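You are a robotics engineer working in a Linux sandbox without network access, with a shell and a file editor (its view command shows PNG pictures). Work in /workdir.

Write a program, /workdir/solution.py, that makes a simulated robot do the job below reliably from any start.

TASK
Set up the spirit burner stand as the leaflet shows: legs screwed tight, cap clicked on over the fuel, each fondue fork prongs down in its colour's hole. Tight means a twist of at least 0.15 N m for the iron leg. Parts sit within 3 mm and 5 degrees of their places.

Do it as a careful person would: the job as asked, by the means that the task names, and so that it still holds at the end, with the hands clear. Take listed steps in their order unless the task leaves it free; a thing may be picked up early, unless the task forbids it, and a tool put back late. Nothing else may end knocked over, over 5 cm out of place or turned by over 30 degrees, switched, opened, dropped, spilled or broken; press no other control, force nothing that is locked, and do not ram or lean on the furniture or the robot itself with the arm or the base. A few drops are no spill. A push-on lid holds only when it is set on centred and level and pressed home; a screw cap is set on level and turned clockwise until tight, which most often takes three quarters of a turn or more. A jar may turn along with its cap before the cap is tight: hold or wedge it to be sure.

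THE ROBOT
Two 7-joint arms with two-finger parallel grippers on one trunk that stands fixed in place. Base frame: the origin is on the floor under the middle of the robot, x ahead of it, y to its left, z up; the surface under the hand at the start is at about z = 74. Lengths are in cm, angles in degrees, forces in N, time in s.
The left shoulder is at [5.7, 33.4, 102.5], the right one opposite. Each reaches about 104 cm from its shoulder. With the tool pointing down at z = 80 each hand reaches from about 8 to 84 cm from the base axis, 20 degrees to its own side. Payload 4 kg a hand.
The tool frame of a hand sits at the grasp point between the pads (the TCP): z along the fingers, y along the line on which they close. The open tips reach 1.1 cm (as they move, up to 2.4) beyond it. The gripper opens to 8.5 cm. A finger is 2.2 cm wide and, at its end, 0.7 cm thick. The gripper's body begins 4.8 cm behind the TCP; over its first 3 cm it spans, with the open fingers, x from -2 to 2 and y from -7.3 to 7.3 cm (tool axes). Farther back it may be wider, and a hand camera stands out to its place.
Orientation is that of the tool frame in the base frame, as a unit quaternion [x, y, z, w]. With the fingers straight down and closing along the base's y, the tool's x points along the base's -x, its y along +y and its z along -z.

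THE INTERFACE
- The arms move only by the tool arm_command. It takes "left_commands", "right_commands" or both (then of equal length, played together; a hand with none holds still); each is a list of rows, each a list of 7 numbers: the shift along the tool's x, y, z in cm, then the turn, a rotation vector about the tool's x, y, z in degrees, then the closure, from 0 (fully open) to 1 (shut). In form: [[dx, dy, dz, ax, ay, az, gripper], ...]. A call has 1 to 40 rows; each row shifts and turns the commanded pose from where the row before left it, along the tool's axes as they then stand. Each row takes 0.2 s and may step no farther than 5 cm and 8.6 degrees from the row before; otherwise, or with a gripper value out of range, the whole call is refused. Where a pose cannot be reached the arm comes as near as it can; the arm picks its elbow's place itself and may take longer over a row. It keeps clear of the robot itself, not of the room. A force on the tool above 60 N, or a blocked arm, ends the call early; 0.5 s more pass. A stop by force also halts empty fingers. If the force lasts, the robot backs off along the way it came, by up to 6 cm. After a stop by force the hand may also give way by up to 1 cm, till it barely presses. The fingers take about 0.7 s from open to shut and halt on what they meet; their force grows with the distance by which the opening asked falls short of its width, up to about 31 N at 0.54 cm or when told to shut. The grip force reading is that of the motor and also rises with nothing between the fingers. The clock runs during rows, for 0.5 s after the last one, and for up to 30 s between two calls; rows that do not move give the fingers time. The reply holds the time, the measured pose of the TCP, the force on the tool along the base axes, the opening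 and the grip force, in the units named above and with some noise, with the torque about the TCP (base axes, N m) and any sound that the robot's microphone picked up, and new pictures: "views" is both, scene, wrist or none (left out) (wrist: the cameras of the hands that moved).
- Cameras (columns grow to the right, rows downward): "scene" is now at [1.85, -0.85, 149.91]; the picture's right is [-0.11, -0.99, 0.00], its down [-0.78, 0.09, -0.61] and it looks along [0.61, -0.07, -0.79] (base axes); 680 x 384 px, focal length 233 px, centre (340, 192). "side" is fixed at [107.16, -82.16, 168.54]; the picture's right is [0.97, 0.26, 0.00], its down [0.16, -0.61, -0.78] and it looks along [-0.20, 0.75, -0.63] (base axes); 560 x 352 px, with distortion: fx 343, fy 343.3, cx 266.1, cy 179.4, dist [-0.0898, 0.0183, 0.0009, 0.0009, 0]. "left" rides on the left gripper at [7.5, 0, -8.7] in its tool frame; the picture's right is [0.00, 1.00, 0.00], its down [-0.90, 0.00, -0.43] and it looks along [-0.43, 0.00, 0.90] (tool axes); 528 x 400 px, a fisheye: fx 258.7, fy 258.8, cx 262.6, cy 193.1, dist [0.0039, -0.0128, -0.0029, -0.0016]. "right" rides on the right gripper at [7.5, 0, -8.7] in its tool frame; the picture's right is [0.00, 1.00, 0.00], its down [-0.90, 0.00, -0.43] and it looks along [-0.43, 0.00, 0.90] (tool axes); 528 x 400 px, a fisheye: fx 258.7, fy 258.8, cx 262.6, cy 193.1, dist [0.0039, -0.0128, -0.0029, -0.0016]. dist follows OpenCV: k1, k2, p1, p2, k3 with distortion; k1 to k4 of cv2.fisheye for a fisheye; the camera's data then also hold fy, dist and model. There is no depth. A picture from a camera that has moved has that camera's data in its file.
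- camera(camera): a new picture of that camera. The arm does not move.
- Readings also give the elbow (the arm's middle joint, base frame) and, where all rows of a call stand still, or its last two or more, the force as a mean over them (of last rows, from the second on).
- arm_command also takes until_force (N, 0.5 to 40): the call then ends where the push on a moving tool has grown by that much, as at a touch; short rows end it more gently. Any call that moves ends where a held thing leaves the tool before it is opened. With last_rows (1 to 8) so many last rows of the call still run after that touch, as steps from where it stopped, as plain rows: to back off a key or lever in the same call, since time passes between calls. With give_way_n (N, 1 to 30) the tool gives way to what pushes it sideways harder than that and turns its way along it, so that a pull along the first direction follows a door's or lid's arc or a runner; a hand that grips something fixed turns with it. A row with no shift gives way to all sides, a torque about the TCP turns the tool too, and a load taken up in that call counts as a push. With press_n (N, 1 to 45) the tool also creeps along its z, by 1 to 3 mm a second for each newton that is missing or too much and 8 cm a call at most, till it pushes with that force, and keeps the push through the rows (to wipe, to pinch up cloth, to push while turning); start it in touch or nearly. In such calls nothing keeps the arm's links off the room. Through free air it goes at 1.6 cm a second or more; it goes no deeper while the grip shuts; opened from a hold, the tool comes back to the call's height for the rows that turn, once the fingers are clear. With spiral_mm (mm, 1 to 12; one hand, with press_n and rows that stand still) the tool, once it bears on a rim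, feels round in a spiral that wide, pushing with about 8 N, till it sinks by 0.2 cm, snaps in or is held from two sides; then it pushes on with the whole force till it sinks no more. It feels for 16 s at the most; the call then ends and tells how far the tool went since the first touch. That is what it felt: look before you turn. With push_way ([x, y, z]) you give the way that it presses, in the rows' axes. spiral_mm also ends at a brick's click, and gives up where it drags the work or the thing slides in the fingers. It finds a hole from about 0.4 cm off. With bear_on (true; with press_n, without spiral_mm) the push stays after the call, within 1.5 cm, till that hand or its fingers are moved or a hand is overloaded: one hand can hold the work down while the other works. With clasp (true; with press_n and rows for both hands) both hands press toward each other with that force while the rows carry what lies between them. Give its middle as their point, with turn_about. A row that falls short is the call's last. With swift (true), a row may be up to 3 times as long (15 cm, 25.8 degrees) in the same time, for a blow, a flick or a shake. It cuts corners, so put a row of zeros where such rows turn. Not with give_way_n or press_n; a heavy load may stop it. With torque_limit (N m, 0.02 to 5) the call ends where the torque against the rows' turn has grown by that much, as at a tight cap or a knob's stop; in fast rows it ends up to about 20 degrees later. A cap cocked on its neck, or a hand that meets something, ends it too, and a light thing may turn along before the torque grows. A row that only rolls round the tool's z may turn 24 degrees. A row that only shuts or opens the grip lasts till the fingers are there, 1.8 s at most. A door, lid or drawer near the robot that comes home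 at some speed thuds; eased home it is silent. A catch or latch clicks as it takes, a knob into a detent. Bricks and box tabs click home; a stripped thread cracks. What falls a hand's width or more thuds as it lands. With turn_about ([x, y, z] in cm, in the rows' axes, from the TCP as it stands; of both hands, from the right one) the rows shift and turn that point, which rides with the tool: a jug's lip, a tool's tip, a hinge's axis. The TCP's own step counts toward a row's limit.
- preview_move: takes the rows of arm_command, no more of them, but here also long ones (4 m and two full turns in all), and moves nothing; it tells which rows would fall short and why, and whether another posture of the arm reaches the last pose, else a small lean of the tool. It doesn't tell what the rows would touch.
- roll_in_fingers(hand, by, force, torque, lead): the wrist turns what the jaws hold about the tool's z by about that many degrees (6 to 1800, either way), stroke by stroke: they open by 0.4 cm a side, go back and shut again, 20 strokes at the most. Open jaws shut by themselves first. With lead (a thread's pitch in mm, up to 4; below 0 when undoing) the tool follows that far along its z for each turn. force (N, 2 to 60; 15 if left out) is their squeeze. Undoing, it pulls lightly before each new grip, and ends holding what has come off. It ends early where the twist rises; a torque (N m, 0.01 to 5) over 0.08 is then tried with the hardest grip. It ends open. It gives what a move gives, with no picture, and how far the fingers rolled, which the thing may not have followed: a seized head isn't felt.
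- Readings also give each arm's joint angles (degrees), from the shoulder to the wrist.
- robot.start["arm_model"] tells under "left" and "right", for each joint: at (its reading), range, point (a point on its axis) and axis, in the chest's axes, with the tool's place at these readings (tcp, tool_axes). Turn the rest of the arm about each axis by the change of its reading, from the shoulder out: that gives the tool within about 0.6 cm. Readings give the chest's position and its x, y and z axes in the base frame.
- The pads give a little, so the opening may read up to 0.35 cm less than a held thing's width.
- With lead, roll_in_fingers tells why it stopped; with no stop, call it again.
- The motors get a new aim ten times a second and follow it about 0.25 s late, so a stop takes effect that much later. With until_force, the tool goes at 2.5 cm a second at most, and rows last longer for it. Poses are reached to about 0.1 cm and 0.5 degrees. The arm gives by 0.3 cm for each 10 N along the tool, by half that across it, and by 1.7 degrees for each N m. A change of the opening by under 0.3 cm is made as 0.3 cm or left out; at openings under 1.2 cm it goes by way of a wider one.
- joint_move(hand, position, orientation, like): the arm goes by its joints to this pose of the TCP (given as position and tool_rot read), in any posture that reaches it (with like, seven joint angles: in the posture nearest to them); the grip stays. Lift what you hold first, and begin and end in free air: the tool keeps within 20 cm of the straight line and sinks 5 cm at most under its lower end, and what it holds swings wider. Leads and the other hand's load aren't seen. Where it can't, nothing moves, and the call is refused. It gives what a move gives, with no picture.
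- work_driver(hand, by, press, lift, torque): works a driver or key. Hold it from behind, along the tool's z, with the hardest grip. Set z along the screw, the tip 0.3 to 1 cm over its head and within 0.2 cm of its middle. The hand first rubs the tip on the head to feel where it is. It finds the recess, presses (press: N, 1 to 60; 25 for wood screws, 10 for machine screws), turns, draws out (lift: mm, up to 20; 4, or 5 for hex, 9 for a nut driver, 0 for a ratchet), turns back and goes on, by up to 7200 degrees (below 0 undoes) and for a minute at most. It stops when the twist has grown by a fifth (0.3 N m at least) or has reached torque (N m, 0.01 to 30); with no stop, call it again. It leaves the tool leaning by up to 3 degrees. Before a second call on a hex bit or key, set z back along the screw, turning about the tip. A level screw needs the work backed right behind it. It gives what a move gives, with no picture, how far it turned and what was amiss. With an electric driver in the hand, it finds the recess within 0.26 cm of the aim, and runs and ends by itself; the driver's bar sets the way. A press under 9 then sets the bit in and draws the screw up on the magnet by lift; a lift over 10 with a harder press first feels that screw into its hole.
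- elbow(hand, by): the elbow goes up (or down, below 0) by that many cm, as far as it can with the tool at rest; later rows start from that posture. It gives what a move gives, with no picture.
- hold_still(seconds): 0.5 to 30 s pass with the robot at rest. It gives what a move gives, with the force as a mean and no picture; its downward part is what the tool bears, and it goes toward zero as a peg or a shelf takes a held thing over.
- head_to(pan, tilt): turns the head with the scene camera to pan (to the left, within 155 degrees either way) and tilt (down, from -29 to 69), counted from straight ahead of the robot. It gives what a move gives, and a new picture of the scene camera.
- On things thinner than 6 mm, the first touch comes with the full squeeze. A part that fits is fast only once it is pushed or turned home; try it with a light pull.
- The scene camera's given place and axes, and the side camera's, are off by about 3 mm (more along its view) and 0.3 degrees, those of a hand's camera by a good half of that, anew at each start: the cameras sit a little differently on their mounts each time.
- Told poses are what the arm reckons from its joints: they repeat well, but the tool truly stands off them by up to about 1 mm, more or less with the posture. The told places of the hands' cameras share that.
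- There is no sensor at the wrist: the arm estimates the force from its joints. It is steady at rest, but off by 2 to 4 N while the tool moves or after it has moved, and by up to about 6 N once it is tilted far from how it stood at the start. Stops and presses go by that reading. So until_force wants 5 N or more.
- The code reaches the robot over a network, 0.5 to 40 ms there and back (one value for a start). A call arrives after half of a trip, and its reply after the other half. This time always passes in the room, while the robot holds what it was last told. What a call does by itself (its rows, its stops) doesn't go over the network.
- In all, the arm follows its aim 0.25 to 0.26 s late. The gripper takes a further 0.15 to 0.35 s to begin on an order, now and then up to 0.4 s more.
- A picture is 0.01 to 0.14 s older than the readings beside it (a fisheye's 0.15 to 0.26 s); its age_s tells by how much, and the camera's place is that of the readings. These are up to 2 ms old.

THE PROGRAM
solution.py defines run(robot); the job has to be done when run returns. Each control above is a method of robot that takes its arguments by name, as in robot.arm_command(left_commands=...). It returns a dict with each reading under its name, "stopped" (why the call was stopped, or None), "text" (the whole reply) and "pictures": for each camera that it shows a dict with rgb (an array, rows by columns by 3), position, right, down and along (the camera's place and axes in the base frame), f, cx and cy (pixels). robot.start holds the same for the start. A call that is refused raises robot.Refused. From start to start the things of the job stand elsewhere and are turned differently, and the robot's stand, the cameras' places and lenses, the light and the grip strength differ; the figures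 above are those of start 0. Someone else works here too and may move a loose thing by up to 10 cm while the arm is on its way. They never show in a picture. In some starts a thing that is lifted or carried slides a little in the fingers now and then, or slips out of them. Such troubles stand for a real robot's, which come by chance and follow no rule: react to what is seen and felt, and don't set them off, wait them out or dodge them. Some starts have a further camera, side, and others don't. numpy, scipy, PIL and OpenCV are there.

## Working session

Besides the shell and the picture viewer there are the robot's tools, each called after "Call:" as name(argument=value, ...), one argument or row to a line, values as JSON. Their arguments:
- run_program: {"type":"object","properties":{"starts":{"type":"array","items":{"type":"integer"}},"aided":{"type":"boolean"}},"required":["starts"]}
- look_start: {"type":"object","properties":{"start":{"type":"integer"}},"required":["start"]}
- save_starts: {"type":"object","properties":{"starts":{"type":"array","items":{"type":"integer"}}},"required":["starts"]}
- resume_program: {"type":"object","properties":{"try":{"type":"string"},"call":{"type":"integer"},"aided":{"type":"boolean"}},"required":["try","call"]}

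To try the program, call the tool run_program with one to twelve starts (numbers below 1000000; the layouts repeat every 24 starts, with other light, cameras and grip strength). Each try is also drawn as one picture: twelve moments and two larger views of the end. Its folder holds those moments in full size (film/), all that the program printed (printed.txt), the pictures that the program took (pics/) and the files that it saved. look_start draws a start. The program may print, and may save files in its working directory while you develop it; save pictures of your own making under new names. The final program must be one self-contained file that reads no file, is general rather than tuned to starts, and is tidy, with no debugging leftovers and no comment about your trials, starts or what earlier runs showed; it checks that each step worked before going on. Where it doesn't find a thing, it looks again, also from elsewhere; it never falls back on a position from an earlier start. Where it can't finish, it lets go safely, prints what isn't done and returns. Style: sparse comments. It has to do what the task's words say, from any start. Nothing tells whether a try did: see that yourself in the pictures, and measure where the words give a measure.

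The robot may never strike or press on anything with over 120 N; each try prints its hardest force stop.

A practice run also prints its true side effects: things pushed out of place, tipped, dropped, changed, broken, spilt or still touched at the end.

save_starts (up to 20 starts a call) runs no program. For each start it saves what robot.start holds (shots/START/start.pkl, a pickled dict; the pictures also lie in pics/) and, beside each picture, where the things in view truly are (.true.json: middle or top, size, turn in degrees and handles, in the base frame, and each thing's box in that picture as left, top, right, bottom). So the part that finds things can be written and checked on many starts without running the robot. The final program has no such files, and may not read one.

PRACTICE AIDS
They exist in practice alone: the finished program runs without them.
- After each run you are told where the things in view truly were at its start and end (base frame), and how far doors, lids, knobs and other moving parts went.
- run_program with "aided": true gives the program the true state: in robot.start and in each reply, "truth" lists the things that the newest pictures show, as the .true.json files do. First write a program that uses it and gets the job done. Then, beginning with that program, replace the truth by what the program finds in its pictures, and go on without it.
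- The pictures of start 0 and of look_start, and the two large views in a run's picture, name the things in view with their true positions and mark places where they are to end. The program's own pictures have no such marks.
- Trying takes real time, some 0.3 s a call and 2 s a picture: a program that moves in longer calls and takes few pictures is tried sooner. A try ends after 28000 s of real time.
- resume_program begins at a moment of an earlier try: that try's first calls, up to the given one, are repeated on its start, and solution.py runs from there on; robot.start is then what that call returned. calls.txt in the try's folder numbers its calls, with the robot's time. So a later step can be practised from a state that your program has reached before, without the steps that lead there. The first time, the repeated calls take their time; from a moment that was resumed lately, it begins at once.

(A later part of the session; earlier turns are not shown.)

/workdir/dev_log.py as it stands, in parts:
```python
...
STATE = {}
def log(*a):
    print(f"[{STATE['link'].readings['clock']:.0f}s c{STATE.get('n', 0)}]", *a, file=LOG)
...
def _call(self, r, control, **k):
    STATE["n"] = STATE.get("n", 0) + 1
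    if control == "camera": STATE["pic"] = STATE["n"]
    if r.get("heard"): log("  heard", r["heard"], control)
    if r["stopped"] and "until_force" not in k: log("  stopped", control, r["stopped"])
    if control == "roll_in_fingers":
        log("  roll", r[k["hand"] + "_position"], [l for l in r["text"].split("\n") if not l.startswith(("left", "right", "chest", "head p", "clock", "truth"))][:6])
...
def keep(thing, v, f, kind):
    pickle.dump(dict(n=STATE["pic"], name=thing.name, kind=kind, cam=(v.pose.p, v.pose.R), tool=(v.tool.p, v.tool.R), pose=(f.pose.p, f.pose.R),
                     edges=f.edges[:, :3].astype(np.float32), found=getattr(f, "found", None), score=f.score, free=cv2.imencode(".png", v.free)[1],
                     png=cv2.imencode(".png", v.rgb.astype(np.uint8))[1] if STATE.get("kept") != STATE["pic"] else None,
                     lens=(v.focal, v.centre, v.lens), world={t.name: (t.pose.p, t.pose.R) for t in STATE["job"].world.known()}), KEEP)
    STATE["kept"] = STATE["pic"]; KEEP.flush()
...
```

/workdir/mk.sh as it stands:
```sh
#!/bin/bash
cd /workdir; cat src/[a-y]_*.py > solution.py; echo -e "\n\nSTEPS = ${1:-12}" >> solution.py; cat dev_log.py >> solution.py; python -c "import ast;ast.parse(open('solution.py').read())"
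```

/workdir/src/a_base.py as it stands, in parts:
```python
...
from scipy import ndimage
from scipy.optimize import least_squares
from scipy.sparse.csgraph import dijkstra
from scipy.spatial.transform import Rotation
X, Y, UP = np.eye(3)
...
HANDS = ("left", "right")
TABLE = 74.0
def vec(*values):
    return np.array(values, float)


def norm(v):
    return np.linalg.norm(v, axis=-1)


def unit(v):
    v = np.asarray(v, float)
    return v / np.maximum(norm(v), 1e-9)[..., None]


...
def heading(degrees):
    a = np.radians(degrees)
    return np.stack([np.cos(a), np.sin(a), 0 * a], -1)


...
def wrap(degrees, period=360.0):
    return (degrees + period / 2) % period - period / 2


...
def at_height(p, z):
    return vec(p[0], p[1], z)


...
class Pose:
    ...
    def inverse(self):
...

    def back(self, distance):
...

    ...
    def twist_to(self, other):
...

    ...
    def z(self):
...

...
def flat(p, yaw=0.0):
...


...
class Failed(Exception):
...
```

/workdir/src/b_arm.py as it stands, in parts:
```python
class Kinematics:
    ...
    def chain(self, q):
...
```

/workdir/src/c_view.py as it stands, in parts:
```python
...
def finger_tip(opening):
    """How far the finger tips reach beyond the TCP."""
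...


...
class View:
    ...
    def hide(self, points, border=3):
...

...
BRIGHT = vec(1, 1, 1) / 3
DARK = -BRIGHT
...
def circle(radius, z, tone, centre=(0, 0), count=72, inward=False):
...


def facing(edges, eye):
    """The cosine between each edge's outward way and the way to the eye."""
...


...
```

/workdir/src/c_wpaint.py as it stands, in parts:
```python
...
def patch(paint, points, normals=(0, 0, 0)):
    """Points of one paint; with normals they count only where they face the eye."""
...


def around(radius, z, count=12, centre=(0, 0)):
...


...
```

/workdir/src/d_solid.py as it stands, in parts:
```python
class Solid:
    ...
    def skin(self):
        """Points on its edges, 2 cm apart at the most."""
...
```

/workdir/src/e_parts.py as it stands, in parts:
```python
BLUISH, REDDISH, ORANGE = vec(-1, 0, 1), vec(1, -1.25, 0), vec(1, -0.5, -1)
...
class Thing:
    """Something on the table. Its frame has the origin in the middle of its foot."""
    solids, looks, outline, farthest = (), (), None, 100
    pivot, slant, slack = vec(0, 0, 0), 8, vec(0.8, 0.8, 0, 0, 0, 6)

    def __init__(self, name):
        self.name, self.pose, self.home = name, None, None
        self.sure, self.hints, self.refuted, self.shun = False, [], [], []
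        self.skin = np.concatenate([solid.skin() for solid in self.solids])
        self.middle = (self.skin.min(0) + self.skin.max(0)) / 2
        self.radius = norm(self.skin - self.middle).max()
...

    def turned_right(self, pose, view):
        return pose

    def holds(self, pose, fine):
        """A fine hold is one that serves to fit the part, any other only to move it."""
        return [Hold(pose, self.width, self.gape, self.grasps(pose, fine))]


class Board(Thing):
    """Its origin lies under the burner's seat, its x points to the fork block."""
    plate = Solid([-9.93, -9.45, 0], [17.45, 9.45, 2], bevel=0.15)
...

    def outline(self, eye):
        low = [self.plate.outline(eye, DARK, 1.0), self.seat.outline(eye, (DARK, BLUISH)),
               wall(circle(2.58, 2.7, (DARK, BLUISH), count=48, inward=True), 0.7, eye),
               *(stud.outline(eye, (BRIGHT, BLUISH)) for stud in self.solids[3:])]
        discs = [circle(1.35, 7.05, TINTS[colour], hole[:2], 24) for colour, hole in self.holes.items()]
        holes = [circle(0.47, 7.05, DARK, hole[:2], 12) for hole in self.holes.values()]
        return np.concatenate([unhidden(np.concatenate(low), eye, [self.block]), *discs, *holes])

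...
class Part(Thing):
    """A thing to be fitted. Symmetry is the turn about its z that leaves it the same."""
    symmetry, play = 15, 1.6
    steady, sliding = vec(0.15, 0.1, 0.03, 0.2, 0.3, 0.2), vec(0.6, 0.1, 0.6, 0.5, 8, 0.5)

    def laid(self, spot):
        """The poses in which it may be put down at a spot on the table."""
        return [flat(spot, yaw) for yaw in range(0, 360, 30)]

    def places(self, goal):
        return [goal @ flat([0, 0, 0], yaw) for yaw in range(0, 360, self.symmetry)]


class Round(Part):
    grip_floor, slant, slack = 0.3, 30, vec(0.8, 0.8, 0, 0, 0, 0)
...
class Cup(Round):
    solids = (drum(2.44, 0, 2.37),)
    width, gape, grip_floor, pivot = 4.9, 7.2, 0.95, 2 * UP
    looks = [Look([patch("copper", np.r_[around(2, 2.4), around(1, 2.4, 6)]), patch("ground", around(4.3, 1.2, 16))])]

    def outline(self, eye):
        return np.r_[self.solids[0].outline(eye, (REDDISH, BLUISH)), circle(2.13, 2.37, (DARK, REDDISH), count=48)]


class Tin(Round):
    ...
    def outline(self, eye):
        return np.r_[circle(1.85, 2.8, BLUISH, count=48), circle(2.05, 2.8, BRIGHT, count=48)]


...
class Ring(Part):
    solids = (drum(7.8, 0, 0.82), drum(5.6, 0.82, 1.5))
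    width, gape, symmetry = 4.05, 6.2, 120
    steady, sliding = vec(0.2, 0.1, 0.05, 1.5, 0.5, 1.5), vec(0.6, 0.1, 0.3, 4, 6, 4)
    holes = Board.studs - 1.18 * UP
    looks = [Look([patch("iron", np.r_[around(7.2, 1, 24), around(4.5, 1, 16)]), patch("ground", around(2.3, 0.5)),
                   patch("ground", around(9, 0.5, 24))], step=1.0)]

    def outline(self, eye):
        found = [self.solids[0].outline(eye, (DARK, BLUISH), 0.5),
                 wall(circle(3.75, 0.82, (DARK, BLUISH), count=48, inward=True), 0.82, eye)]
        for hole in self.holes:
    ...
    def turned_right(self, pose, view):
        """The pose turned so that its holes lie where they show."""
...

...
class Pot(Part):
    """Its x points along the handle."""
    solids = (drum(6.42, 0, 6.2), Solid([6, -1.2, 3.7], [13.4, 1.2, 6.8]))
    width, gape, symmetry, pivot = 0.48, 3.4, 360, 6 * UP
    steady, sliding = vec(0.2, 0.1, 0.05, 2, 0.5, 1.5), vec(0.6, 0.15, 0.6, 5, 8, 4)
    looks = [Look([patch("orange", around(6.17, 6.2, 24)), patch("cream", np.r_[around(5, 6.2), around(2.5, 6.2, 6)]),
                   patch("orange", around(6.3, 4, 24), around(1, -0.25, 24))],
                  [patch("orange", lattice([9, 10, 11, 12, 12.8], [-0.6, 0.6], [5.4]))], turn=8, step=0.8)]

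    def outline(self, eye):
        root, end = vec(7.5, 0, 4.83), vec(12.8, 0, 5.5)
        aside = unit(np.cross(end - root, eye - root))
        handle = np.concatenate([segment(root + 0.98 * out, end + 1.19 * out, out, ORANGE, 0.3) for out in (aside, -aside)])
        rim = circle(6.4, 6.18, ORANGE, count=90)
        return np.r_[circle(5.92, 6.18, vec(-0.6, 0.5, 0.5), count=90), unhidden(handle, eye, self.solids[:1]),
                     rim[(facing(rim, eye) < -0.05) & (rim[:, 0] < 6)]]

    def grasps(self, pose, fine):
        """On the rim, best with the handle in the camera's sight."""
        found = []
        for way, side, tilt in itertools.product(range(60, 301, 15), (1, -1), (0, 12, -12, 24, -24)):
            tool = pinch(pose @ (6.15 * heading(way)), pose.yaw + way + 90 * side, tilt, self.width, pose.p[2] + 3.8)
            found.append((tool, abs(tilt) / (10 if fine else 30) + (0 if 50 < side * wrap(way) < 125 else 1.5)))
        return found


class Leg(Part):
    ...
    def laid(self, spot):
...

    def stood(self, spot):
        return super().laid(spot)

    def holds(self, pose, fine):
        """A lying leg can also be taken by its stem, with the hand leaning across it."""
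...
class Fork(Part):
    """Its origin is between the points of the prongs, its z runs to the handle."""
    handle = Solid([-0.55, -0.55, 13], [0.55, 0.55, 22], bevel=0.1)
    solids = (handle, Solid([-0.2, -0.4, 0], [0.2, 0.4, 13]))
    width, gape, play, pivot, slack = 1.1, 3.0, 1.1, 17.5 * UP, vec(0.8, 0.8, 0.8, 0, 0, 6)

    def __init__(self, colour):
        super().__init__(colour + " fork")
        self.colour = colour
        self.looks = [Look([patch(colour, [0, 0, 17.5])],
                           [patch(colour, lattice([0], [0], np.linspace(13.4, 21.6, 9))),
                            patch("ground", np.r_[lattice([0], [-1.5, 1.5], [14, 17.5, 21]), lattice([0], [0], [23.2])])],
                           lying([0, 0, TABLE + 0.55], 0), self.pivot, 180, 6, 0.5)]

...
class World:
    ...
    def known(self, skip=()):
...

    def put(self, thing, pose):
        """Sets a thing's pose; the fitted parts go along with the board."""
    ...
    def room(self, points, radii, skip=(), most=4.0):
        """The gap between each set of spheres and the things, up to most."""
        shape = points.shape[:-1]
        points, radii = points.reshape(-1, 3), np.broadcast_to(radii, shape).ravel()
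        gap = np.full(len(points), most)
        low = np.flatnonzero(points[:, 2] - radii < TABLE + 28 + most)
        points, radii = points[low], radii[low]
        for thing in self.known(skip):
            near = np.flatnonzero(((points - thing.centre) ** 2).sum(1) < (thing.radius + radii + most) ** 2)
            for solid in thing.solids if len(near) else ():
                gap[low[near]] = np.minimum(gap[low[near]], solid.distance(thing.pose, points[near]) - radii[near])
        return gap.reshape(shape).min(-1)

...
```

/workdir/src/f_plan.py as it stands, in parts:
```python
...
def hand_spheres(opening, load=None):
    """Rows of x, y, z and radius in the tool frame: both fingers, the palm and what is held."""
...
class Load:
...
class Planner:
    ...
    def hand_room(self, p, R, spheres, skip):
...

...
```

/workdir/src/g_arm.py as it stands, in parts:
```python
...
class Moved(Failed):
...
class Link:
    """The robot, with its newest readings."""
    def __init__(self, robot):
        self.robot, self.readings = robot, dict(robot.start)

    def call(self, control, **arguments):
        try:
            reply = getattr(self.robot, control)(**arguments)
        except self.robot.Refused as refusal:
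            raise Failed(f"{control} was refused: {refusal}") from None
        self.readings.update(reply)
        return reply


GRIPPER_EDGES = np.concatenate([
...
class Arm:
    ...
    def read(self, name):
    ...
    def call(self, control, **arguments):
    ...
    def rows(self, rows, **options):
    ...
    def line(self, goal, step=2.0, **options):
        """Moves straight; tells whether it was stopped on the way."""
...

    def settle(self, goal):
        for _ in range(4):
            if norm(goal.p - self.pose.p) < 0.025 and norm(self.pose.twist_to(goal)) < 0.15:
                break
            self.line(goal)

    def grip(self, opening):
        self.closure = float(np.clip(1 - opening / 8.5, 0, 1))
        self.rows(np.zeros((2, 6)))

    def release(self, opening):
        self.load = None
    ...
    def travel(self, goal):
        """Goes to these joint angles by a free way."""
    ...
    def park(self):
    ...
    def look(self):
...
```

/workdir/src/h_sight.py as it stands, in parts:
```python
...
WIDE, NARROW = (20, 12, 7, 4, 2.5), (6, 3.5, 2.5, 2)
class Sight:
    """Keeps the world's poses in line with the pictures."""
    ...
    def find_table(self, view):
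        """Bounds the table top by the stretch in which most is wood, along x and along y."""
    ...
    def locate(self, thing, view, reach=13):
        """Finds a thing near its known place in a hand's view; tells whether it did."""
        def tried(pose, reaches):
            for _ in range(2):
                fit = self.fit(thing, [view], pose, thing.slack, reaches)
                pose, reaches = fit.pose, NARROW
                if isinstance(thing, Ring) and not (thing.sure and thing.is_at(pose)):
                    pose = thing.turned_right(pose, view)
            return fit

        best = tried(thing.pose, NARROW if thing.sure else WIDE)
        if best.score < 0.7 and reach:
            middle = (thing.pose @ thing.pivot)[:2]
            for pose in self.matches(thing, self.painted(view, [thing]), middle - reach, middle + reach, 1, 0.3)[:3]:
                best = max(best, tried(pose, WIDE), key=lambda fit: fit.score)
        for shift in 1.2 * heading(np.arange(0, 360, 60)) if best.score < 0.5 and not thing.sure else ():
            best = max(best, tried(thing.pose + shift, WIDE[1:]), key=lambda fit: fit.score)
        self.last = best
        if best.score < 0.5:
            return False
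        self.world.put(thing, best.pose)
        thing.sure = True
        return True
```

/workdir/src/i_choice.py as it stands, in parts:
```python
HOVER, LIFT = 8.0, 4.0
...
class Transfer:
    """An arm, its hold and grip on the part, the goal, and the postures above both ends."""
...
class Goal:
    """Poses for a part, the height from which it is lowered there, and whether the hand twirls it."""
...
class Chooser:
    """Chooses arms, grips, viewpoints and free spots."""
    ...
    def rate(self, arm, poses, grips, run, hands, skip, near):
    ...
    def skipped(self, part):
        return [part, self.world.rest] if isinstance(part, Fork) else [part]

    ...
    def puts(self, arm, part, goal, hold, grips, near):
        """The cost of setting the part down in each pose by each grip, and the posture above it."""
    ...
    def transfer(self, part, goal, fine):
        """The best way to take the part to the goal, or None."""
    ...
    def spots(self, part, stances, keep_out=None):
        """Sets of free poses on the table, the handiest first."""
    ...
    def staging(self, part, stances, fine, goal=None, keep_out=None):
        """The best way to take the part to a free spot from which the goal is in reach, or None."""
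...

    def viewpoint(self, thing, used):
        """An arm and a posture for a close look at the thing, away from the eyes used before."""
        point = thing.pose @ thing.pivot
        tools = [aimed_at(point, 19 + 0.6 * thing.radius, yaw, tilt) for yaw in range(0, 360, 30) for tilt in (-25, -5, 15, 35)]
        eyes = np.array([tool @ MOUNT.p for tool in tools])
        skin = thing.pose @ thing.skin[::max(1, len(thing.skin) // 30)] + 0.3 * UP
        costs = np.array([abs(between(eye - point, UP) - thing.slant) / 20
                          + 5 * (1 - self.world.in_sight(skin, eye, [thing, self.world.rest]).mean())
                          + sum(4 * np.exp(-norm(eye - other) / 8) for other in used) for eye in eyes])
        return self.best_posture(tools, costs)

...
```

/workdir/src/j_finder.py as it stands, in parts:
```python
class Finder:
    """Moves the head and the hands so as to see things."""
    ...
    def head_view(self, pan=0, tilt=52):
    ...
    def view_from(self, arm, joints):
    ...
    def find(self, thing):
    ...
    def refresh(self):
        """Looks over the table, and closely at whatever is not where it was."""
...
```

```bash
cd /workdir && python - <<'EOF'
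def sub(f,a,b,n=1):
    s=open(f).read(); assert s.count(a)>=1,(f,a); open(f,'w').write(s.replace(a,b,n))
P='src/e_parts.py'
sub('src/a_base.py','from scipy.optimize import least_squares\n','')
sub(P,'''    def turned_right(self, pose, view):
        return pose

''','''    def turned_right(self, pose, view):
        return pose

    def nearest(self, pose):
        """The same upright place, turned as near to the known pose as the symmetry allows."""
        if min(pose.z[2], self.pose.z[2]) < 0.7:
            return pose
        return pose @ flat([0, 0, 0], self.symmetry * round(wrap(self.pose.yaw - pose.yaw) / self.symmetry))

''')
sub(P,'''    """Something on the table. Its frame has the origin in the middle of its foot."""
    solids, looks, outline, farthest = (), (), None, 100''','''    """Something on the table. Its origin is the middle of its foot; symmetry is a turn that leaves it the same."""
    solids, looks, outline, farthest, symmetry = (), (), None, 100, 360''')
sub(P,'''    """A thing to be fitted. Symmetry is the turn about its z that leaves it the same."""
    symmetry, play = 15, 1.6
    steady, sliding = vec(0.15, 0.1, 0.03, 0.2, 0.3, 0.2), vec(0.6, 0.1, 0.6, 0.5, 8, 0.5)''','''    """A thing to be fitted. Steady and sliding say how far it may shift and turn between the fingers."""
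    symmetry, play = 0.1, 1.6
    steady, sliding = vec(0.015, 0.05, 0.1, 0.2, 0.15, 0.2), vec(0.15, 0.1, 0.8, 0.5, 8, 0.5)''')
sub(P,"for yaw in range(0, 360, self.symmetry)]","for yaw in range(0, 360, max(15, self.symmetry))]")
sub(P,'''    def outline(self, eye):
        return np.r_[self.solids[0].outline(eye, (REDDISH, BLUISH)), circle(2.13, 2.37, (DARK, REDDISH), count=48)]
''','''    filled = False

    def outline(self, eye):
        rim = circle(2.44, 2.37, (DARK, BRIGHT), count=48)
        inside = circle(1.85, 3.2, BLUISH, count=36) if self.filled else circle(2.13, 2.37, (DARK, REDDISH), count=48)
        return np.r_[self.solids[0].outline(eye, (REDDISH, BLUISH)), rim[facing(rim, eye) > 0], inside]
''')
sub(P,'''patch("ground", around(4.3, 1.2, 16))])]

    filled''','''patch("ground", around(4.3, 1.2, 16))])]
    filled''')
sub(P,"circle(2.05, 2.8, BRIGHT, count=48)]","circle(2.05, 2.8, (BLUISH, BRIGHT), count=24)]")
sub(P,"steady, sliding = vec(0.2, 0.1, 0.05, 1.5, 0.5, 1.5), vec(0.6, 0.1, 0.3, 4, 6, 4)","steady, sliding = vec(0.05, 0.1, 0.1, 1.5, 0.5, 0.5), vec(0.3, 0.15, 0.5, 6, 6, 3)")
sub(P,"steady, sliding = vec(0.2, 0.1, 0.05, 2, 0.5, 1.5), vec(0.6, 0.15, 0.6, 5, 8, 4)","steady, sliding = vec(0.05, 0.1, 0.1, 2, 0.5, 1), vec(0.3, 0.15, 0.6, 6, 8, 4)")
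sub(P,'''        return [flat(spot, yaw) for yaw in range(0, 360, 30)]

    def places''','''        return self.stood(spot)

    def stood(self, spot):
        return [flat(spot, yaw) for yaw in range(0, 360, 30)]

    def places''')
sub(P,'''    def stood(self, spot):
        return super().laid(spot)

''','')
sub(P,'''for yaw in range(0, 360, 30)]

    def grasps(self, pose, fine):
        """A fine one leans''','''for yaw in range(0, 360, 30)]

    def stood(self, spot):
        return []

    def grasps(self, pose, fine):
        """A fine one leans''')
sub(P,'''            for solid in thing.solids if len(near) else ():
''','''            for solid in set(thing.solids) - set(skip) if len(near) else ():
''')
S='src/h_sight.py'
sub(S,"        self.world.put(thing, best.pose)","        self.world.put(thing, thing.nearest(best.pose))")
C='src/i_choice.py'
sub(C,'''        return [part, self.world.rest] if isinstance(part, Fork) else [part]''','''        if part is self.world.board:
            return [Board.plate, Board.seat]
        return [part, self.world.rest] if isinstance(part, Fork) else [part]''')
sub(C,'''    def viewpoint(self, thing, used):''','''    def way_down(self, arm):
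        """A way to lay the held part on a free spot, or None."""
        part, hold, grip = arm.load.part, arm.load.hold, arm.load.in_tool.inverse()
        for poses in itertools.islice(self.spots(part, lambda spot: part.laid(spot) + part.stood(spot)), 20):
            costs, ends = self.puts(arm, part, Goal(poses), hold, [grip], arm.joints)
            best = np.argmin(costs)
            if np.isfinite(costs.min()):
                return Transfer(costs.min(), arm, hold, grip, poses[best], None, ends[best, 0])
        return None

    def stretch(self, board_pose):
        """How far an arm must stretch to turn a leg on the farthest stud."""
        wrists = board_pose @ Board.studs + 45 * UP
        return np.min([norm(wrists - arm.planner.chain.points[1]) for arm in self.arms], 0).max()

    def board_sweep(self, shift):
        """A measure of how near sets of points are to the board's way."""
        poses = [self.world.board.pose + part * shift for part in np.linspace(0, 1, 9)]
        return lambda points: np.min([Board.plate.distance(pose, points * [1, 1, 0] + (TABLE + 1) * UP).min(-1)
                                      for pose in poses], 0)

    def board_shift(self):
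        """The handiest shift that brings all studs within reach, and the parts in its way."""
        world, options = self.world, []
        loose = [thing for thing in world.known([world.board]) if thing.home is None]
        for length, way in itertools.product(range(2, 25), range(100, 261, 10)):
            shift = length * heading(way)
            edge = (world.board.pose + shift) @ world.board.skin
            if self.stretch(world.board.pose + shift) < 71 and (edge[:, :2] > world.low + 1).all():
                gap = self.board_sweep(shift)
                hit = [thing for thing in loose if gap(thing.pose @ thing.skin) < 1.2]
                if all(isinstance(thing, Part) for thing in hit):
                    options.append((length + 8 * len(hit), shift, hit))
        if not options:
            raise Failed("there is no room to bring the board nearer")
        return min(options, key=lambda option: option[0])[1:]

    def drag(self, shift):
        """The best way to take the board by its seat and slide it."""
        board, options = self.world.board, []
        (hold,) = board.holds(board.pose, False)
        jaws = hand_spheres(hold.gape)
        for arm in self.arms:
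            (costs,), (joints,) = self.rate(
                arm, [board.pose], hold.grips, lambda tool: [tool.back(HOVER), tool, tool + shift, tool.back(HOVER) + shift],
                [(jaws, 0.5)] * 4, self.skipped(board), arm.joints)
            best = np.argmin(costs + hold.costs)
            options.append(Transfer((costs + hold.costs)[best], arm, hold, hold.grips[best], board.pose + shift, joints[best], None))
        plan = min(options, key=lambda option: option.cost)
        if not np.isfinite(plan.cost):
            raise Failed("no hand reaches the board")
        return plan

    def viewpoint(self, thing, used):''')
A='src/g_arm.py'
sub(A,'''        self.robot, self.readings = robot, dict(robot.start)''','''        self.robot, self.readings, self.sounds = robot, dict(robot.start), []''')
sub(A,'''        self.readings.update(reply)
        return reply''','''        self.readings.update(reply)
        if reply.get("heard"):
            self.sounds.append(str(reply["heard"]))
        return reply''')
sub(A,'''    def settle(self, goal):
        for _ in range(4):
            if norm(goal.p - self.pose.p) < 0.025 and norm(self.pose.twist_to(goal)) < 0.15:
                break
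            self.line(goal)
''','''    def settle(self, goal):
        """Works off what the last move left over; tells whether the tool bears on something."""
        free = self.read("force")
        for _ in range(4):
            if norm(goal.p - self.pose.p) < 0.025 and norm(self.pose.twist_to(goal)) < 0.15:
                break
            self.line(goal)
            if norm(self.read("force") - free) > 9:
                return True
        return False
''')
EOF
cat > src/k_handler.py <<'EOF'


class Handler:
    """Picks parts up, carries them and sets them down."""

    def __init__(self, world, sight, chooser):
        self.world, self.sight, self.chooser = world, sight, chooser

    def reach_for(self, part, plan):
        """Brings the open fingers around the part, looking on the way."""
        arm = plan.arm
        arm.other.park()
        arm.grip(plan.hold.gape)
        arm.travel(plan.above_part)
        planned, jaws = part.pose @ plan.grip, hand_spheres(plan.hold.gape)
        for distance in (3.5, 0.0, None):
            if not self.sight.locate(part, arm.look(), 0 if distance is None else 13) and distance is not None:
                part.sure = False
                raise Moved(f"the {part.name} is not where it was")
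            tool = part.pose @ plan.grip
            room = arm.planner.hand_room(tool.p[None], tool.R[None], jaws, self.chooser.skipped(part))[0][0]
            if norm(tool.p - planned.p) > 0.4 + 0.4 * (distance or 0) or norm(tool.twist_to(planned)) > 8 or room < 0:
                raise Moved(f"the {part.name} has moved")
            planned = tool
            if distance is not None and arm.line(tool.back(distance), 0.8, until_force=9):
                part.sure = False
                raise Failed(f"the fingers met something at the {part.name}")
        arm.settle(planned)

    def grasp(self, part, plan):
        arm = plan.arm
        self.reach_for(part, plan)
        arm.grip(0)
        if abs(arm.opening - plan.hold.width) > 0.4 or arm.opening < 0.25:
            part.sure = False
            raise Failed(f"the fingers missed the {part.name}")

    def pick(self, part, plan):
        arm = plan.arm
        self.grasp(part, plan)
        arm.load = Load(part, plan.grip.inverse(), plan.hold)
        arm.line(arm.pose + LIFT * UP, 1.0)
        self.check_load(arm, arm.look())

    def check_load(self, arm, view):
        """Measures how the part lies in the fingers, where it slides mostly downward."""
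        load = arm.load
        part, before, across = load.part, view.tool @ load.in_tool, view.tool.R[:, 1]
        level = unit(np.cross(across, -UP))
        pads = Pose(view.tool.back(0.8 - finger_tip(arm.opening)).p, np.c_[level, across, np.cross(level, across)])
        fit = self.sight.fit(part, [view], before, part.steady, NARROW, pads)
        if fit.score < 0.85:
            slid = self.sight.fit(part, [view], before, part.sliding, WIDE, pads)
            fit = slid if slid.score > fit.score + 0.12 else fit
        if fit.score > 0.4:
            load.in_tool = view.tool.inverse() @ fit.pose
            part.pose = arm.pose @ load.in_tool
        return fit.score > 0.4

    def bring_to(self, arm, pose):
        """Moves the held part straight to this pose, stopping at a touch."""
        return arm.line(pose @ arm.load.in_tool.inverse(), 1.0, until_force=9)

    def lower(self, arm, pose, entry):
        """Lowers the held part till it bears on something; returns how far above the pose that is."""
        tool, above = pose @ arm.load.in_tool.inverse(), (entry + 0.3) * UP
        if not (self.bring_to(arm, pose + above) or arm.settle(tool + above)):
            arm.line(tool + -0.6 * UP, 0.14, until_force=6)
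        return arm.load.part.pose.p[2] - pose.p[2]

    def feel(self, arm):
        """Feels round for the seat; tells whether the part sank in or is held from two sides."""
        down = arm.pose.R.T @ -UP
        reply = arm.rows(np.zeros((8, 6)), press_n=7, spiral_mm=3, push_way=down.tolist())
        return "held from two sides" in reply["text"]

    def let_go(self, arm):
        load = arm.load
        arm.release(min(load.hold.width + load.part.play, load.hold.gape))
        arm.line(arm.pose.back(HOVER - 2), 1.5)

    def set_down(self, plan):
        arm, part = plan.arm, plan.arm.load.part
        arm.travel(plan.above_goal)
        self.check_load(arm, arm.look())
        if self.lower(arm, plan.goal, 0.3) > 0.8:
            raise Failed(f"the {part.name} met something on the way down")
        self.let_go(arm)
        part.pose = plan.goal
        part.sure = self.sight.locate(part, arm.look())

    def move(self, part, plan):
        """Takes the part to a place on the table."""
        self.pick(part, plan)
        self.set_down(plan)

    def put_aside(self, arm):
        """Lays the held part on a free spot or, failing that, on whatever is under it."""
        part = arm.load.part
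        arm.line(arm.pose + 5 * UP, 1.0, until_force=12)
        plan = self.chooser.way_down(arm)
        try:
            if plan:
                self.set_down(plan)
        finally:
            if arm.load:
                part.sure = False
                arm.line(Pose(at_height(arm.pose.p, TABLE), arm.pose.R), 0.4, until_force=6)
                self.let_go(arm)

    def drag(self, plan):
        arm, board = plan.arm, self.world.board
        shift = plan.goal.p - board.pose.p
        self.grasp(board, plan)
        start = arm.pose
        arm.line(start + shift, 0.5, until_force=25)
        self.world.put(board, board.pose + (arm.pose.p - start.p) * [1, 1, 0])
        arm.grip(plan.hold.gape)
        arm.line(arm.pose.back(HOVER), 1.5)
        board.sure = False
        self.sight.locate(board, arm.look())
EOF
cat > src/l_job.py <<'EOF'


class Step:
    """A part and its place on the anchor.

    It is lowered from rise, can first meet something at entry and is in when under leeway, all above that place.
    """

    def __init__(self, part, anchor, place, rise, entry, leeway, finish=None):
        self.part, self.anchor, self.place, self.finish = part, anchor, place, finish
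        self.rise, self.entry, self.leeway = rise, entry, leeway

    def goal(self):
        return Goal(self.part.places(self.anchor.pose @ self.place), self.rise, isinstance(self.part, Leg))


class Job:
    def __init__(self, robot):
        self.link, self.world = Link(robot), World()
        self.arms = left, right = [Arm(hand, self.link, self.world) for hand in HANDS]
        left.other, right.other = right, left
        self.sight, self.chooser = Sight(self.world, self.arms), Chooser(self.world, self.arms)
        self.finder = Finder(self.link, self.world, self.arms, self.sight, self.chooser)
        self.handler = Handler(self.world, self.sight, self.chooser)
        world, board = self.world, self.world.board
        self.steps = [Step(world.cup, board, flat(2 * UP), 9, 0.7, 0.4),
                      Step(world.tin, world.cup, flat(0.4 * UP), 9, 2.0, 1.1),
                      Step(world.cap, world.cup, flat(1.4 * UP), 9, 1.8, 0.6, self.click),
                      *(Step(leg, board, flat(stud), 5.5, 0.8, 0.66, self.screw) for leg, stud in zip(world.legs, Board.studs)),
                      Step(world.ring, board, flat(10.5 * UP), 4.5, 0.9, 0.45),
                      Step(world.pot, world.ring, flat(0.82 * UP), 4.5, 0.8, 0.4),
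                      *(Step(fork, board, flat(Board.holes[fork.colour] - 4.5 * UP), 7.5, 4.5, 2.0) for fork in world.forks)]

    def run(self):
        tasks = [("look over the table", self.begin),
                 *((f"fit the {step.part.name}", lambda step=step: self.fit(step)) for step in self.steps)]
        for number, (name, task) in enumerate(tasks):
            if not self.insist(task):
                print("Not done:", "; ".join(name for name, _ in tasks[number:]))
                break
        self.insist(self.stand_clear)

    def insist(self, task, attempts=7):
        for _ in range(attempts):
            try:
                task()
                return True
            except Failed as trouble:
                print(f"{self.link.readings['clock']:.0f} s: {trouble}")
                self.recover()
        return False

    def recover(self):
        for arm in self.arms:
            try:
                if arm.load:
                    self.handler.put_aside(arm)
                elif not arm.is_parked:
                    arm.grip(min(arm.opening + 1.5, 8.5))
                    arm.line(arm.pose.back(5), 1.5, until_force=12)
            except Failed as trouble:
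                print(trouble)

    def stand_clear(self):
        for arm in self.arms:
            arm.park()

    def begin(self):
        for arm in self.arms:
            if not arm.is_parked:
                arm.line(Pose(at_height(arm.pose.p, 107), arm.pose.R))
                arm.look()
        view = self.finder.head_view()
        for arm in self.arms:
            arm.look()
        self.sight.find_table(view)

    def fetch_board(self):
        """Slides the board nearer if a hand could not turn a leg on every stud."""
        world, chooser = self.world, self.chooser
        for _ in range(8):
            self.finder.find(world.board)
            if chooser.stretch(world.board.pose) < 72.2 or all(leg.home for leg in world.legs):
                return
            shift, in_the_way = chooser.board_shift()
            if not in_the_way:
                self.handler.drag(chooser.drag(shift))
                continue
            part = in_the_way[0]
            plan = chooser.staging(part, part.laid, False, keep_out=chooser.board_sweep(shift))
            if not plan:
                raise Failed(f"the {part.name} cannot be moved out of the board's way")
            self.handler.move(part, plan)
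        raise Failed("the board does not come within reach")

    def way_to(self, step):
        """A transfer that takes the part to its place, after moving it to where that can be done."""
        part, chooser = step.part, self.chooser
        for _ in range(4):
            self.finder.find(part)
            goal, is_leg = step.goal(), isinstance(part, Leg)
            lies = is_leg and part.pose.z[2] < 0.7
            plan = None if lies else chooser.transfer(part, goal, True)
            if plan:
                return plan
            plan = chooser.staging(part, part.stood if is_leg else part.laid, lies, goal)
            plan = plan or lies and chooser.staging(part, part.laid, False)
            if not plan:
                break
            self.handler.move(part, plan)
        raise Failed(f"no way is found to bring the {part.name} to its place")

    def fit(self, step):
        part, world, handler = step.part, self.world, self.handler
        self.finder.refresh()
        self.fetch_board()
        if part is world.pot:
            step.place = flat(step.place.p, world.board.pose.yaw + 230 - world.ring.pose.yaw)
        plan = self.way_to(step)
        arm, place = plan.arm, step.anchor.pose.inverse() @ plan.goal
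        handler.pick(part, plan)
        arm.travel(plan.above_goal)
        self.link.sounds.clear()
        self.insert(arm, step, place)
        if step.finish:
            step.finish(arm)
        handler.let_go(arm)
        self.verify(arm, step, place)

    def insert(self, arm, step, place):
        part, handler = step.part, self.handler
        for _ in range(3):
            self.aim(arm, step, place)
            goal = step.anchor.pose @ place
            height = handler.lower(arm, goal, step.entry)
            if height < step.leeway:
                return
            if height < step.entry + 0.5:
                held = handler.feel(arm)
                if part.pose.p[2] - goal.p[2] < step.leeway + 0.25 * held:
                    return
            arm.line(arm.pose + (goal.p[2] + step.rise - part.pose.p[2]) * UP)
        raise Failed(f"the {part.name} does not go into its place")

    def aim(self, arm, step, place):
        """Measures the held part and its place, from above it and again from close over it."""
        world, part, views = self.world, step.part, []
        for height in (None, step.entry + 1.0):
            if height is not None:
                self.handler.bring_to(arm, step.anchor.pose @ place + height * UP)
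            view = arm.look()
            self.handler.check_load(arm, view)
            for solid in part.solids:
                view.hide(part.pose @ solid.skin())
            views.append(view)
            if not self.follow(world.board, views, [part]):
                world.board.sure = False
                if not self.sight.locate(world.board, view):
                    raise Failed("the board is not where it was")
                views = [view]
            if step.anchor is not world.board:
                self.follow(step.anchor, views, [part, world.tin])

    def follow(self, thing, views, skip=()):
        """Corrects the pose of a thing that should not have moved much; false if it is plainly not there."""
        turning = 1.0 if thing.symmetry > 1 else 0.0
        fit = self.sight.fit(thing, views, thing.pose, [0.3, 0.3, 0, 0, 0, turning], (10, *NARROW), skip=skip)
        if fit.score > 0.5:
            self.world.put(thing, fit.pose)
        return fit.score > 0.5 or fit.count < 40

    def verify(self, arm, step, place):
        """Checks by sight that the part has stayed in its place."""
        part, world, used = step.part, self.world, []
        view = arm.look()
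        for _ in range(3):
            part.pose = step.anchor.pose @ place
            if self.follow(world.board, [view]):
                goal = part.pose = step.anchor.pose @ place
                if self.sight.locate(part, view, 0) and norm(part.pose.p - goal.p) < part.tolerance:
                    part.pose = goal if isinstance(part, Leg) else part.pose
                    part.home = world.board.pose.inverse() @ part.pose
                    world.cup.filled = world.tin.home is not None
                    return
            used.append(view.pose.p)
            arm, joints = self.chooser.viewpoint(part, used)
            if arm is None:
                break
            view = self.finder.view_from(arm, joints)
        part.sure = world.board.sure = False
        raise Failed(f"the {part.name} is not seen in its place")

    def click(self, arm):
        for force in (32, 42):
            if "snap" not in " ".join(self.link.sounds):
                arm.rows(np.zeros((8, 6)), press_n=force)
        if "snap" not in " ".join(self.link.sounds):
            raise Failed("the cap does not click")
        arm.line(arm.pose + 0.05 * UP)

    def screw(self, arm):
        for _ in range(5):
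            reply = arm.call("roll_in_fingers", hand=arm.hand, by=1800, force=25, torque=0.22, lead=0.8)
            if "rose to the torque" in reply["text"]:
                return
        raise Failed("the leg does not get tight")
EOF
python - <<'EOF'
def sub(f,a,b,n=1):
    s=open(f).read(); assert s.count(a)>=1,(f,a); open(f,'w').write(s.replace(a,b,n))
sub('/workdir/src/e_parts.py',"    symmetry, play = 0.1, 1.6\n","    symmetry, play, tolerance = 0.1, 1.6, 0.4\n")
sub('/workdir/src/e_parts.py',"    width, gape, play, pivot, slack = 1.1, 3.0, 1.1, 17.5 * UP, vec(0.8, 0.8, 0.8, 0, 0, 6)\n","    width, gape, play, tolerance = 1.1, 3.0, 1.1, 2.5\n    pivot, slack = 17.5 * UP, vec(0.8, 0.8, 0.8, 0, 0, 6)\n")
D='/workdir/dev_log.py'
sub(D,'''    if control == "roll_in_fingers":''','''    if "spiral_mm" in k: log("  spiral", [l for l in r["text"].split("\\n") if "touch" in l or "sank" in l or "stopped" in l])
    if control == "camera" and "truth" in r: STATE["truth"] = r["truth"]
    if control == "roll_in_fingers":''')
sub(D,'''score=f.score, free''','''score=f.score, truth=STATE.get("truth"), free''')
EOF
./mk.sh 12; grep -n "heard" -r runs/01[0-4]*/printed.txt | head -3
```

```text
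(no output)
```

Call:
run_program(
  starts=[15],
  aided=true,
)

```text
start 15: the program ran to its end; ended at 1122 s after 580 calls; force stops 0; side effects: none; picture: runs/018_start15/film.png
truly, at the start (base frame, cm): fondue board middle [45.9, 2.6, 77.5], turned -60.0 degrees; burner cup middle [66.1, -11.6, 75.2], turned -178.0 degrees; fuel tin middle [74.9, -32.2, 75.4], turned -68.0 degrees; pot ring middle [48.4, 41.8, 74.7], turned 84.0 degrees; small caquelon middle [77.1, 43.2, 77.4], turned -70.0 degrees; red dipping fork middle [60.6, -19.5, 76.1], turned -98.0 degrees; yellow dipping fork middle [59.9, -23.6, 76.1], turned -98.0 degrees; green dipping fork middle [59.3, -27.8, 76.1], turned -98.0 degrees; blue dipping fork middle [58.7, -32.0, 76.1], turned -98.0 degrees; iron leg middle [79.1, 21.6, 75.3], turned 84.0 degrees; iron leg middle [38.8, 25.7, 75.3], turned -100.0 degrees; iron leg middle [49.1, 26.2, 75.3], turned 164.0 degrees; burner cap middle [53.4, -40.4, 75.1], turned 176.0 degrees; fork rest middle [57.7, -25.4, 75.0], turned -98.0 degrees
truly, at the end (base frame, cm): fondue board middle [45.9, 2.6, 77.5], turned -60.0 degrees; burner cup middle [44.0, 5.9, 77.2], turned -146.0 degrees; fuel tin middle [43.9, 5.8, 77.8], turned -32.0 degrees; pot ring middle [44.1, 5.8, 85.3], turned 60.0 degrees; small caquelon middle [40.7, 6.5, 88.9], turned 170.0 degrees; red dipping fork middle [39.4, -16.2, 78.5], turned -134.0 degrees; yellow dipping fork middle [59.9, -23.6, 76.1], turned -98.0 degrees; green dipping fork middle [59.3, -27.8, 76.1], turned -98.0 degrees; blue dipping fork middle [58.7, -32.0, 76.1], turned -98.0 degrees; iron leg middle [38.5, 9.0, 80.7], turned 77.0 degrees; iron leg middle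 [49.6, 9.1, 80.7], turned -158.0 degrees; iron leg middle [44.1, -0.5, 80.7], turned -67.0 degrees; burner cap middle [44.0, 5.9, 78.5], turned -135.0 degrees
668 s: joint_move was refused: it found no way there; nothing moved
1080 s: the red fork does not go into its place
1108 s: no way is found to bring the red fork to its place
1116 s: no way is found to bring the red fork to its place
1117 s: no way is found to bring the red fork to its place
1119 s: no way is found to bring the red fork to its place
1120 s: no way is found to bring the red fork to its place
1122 s: no way is found to bring the red fork to its place
Not done: fit the red fork; fit the yellow fork; fit the green fork; fit the blue fork
end 1122 s, cpu 25 s, calls 576
```

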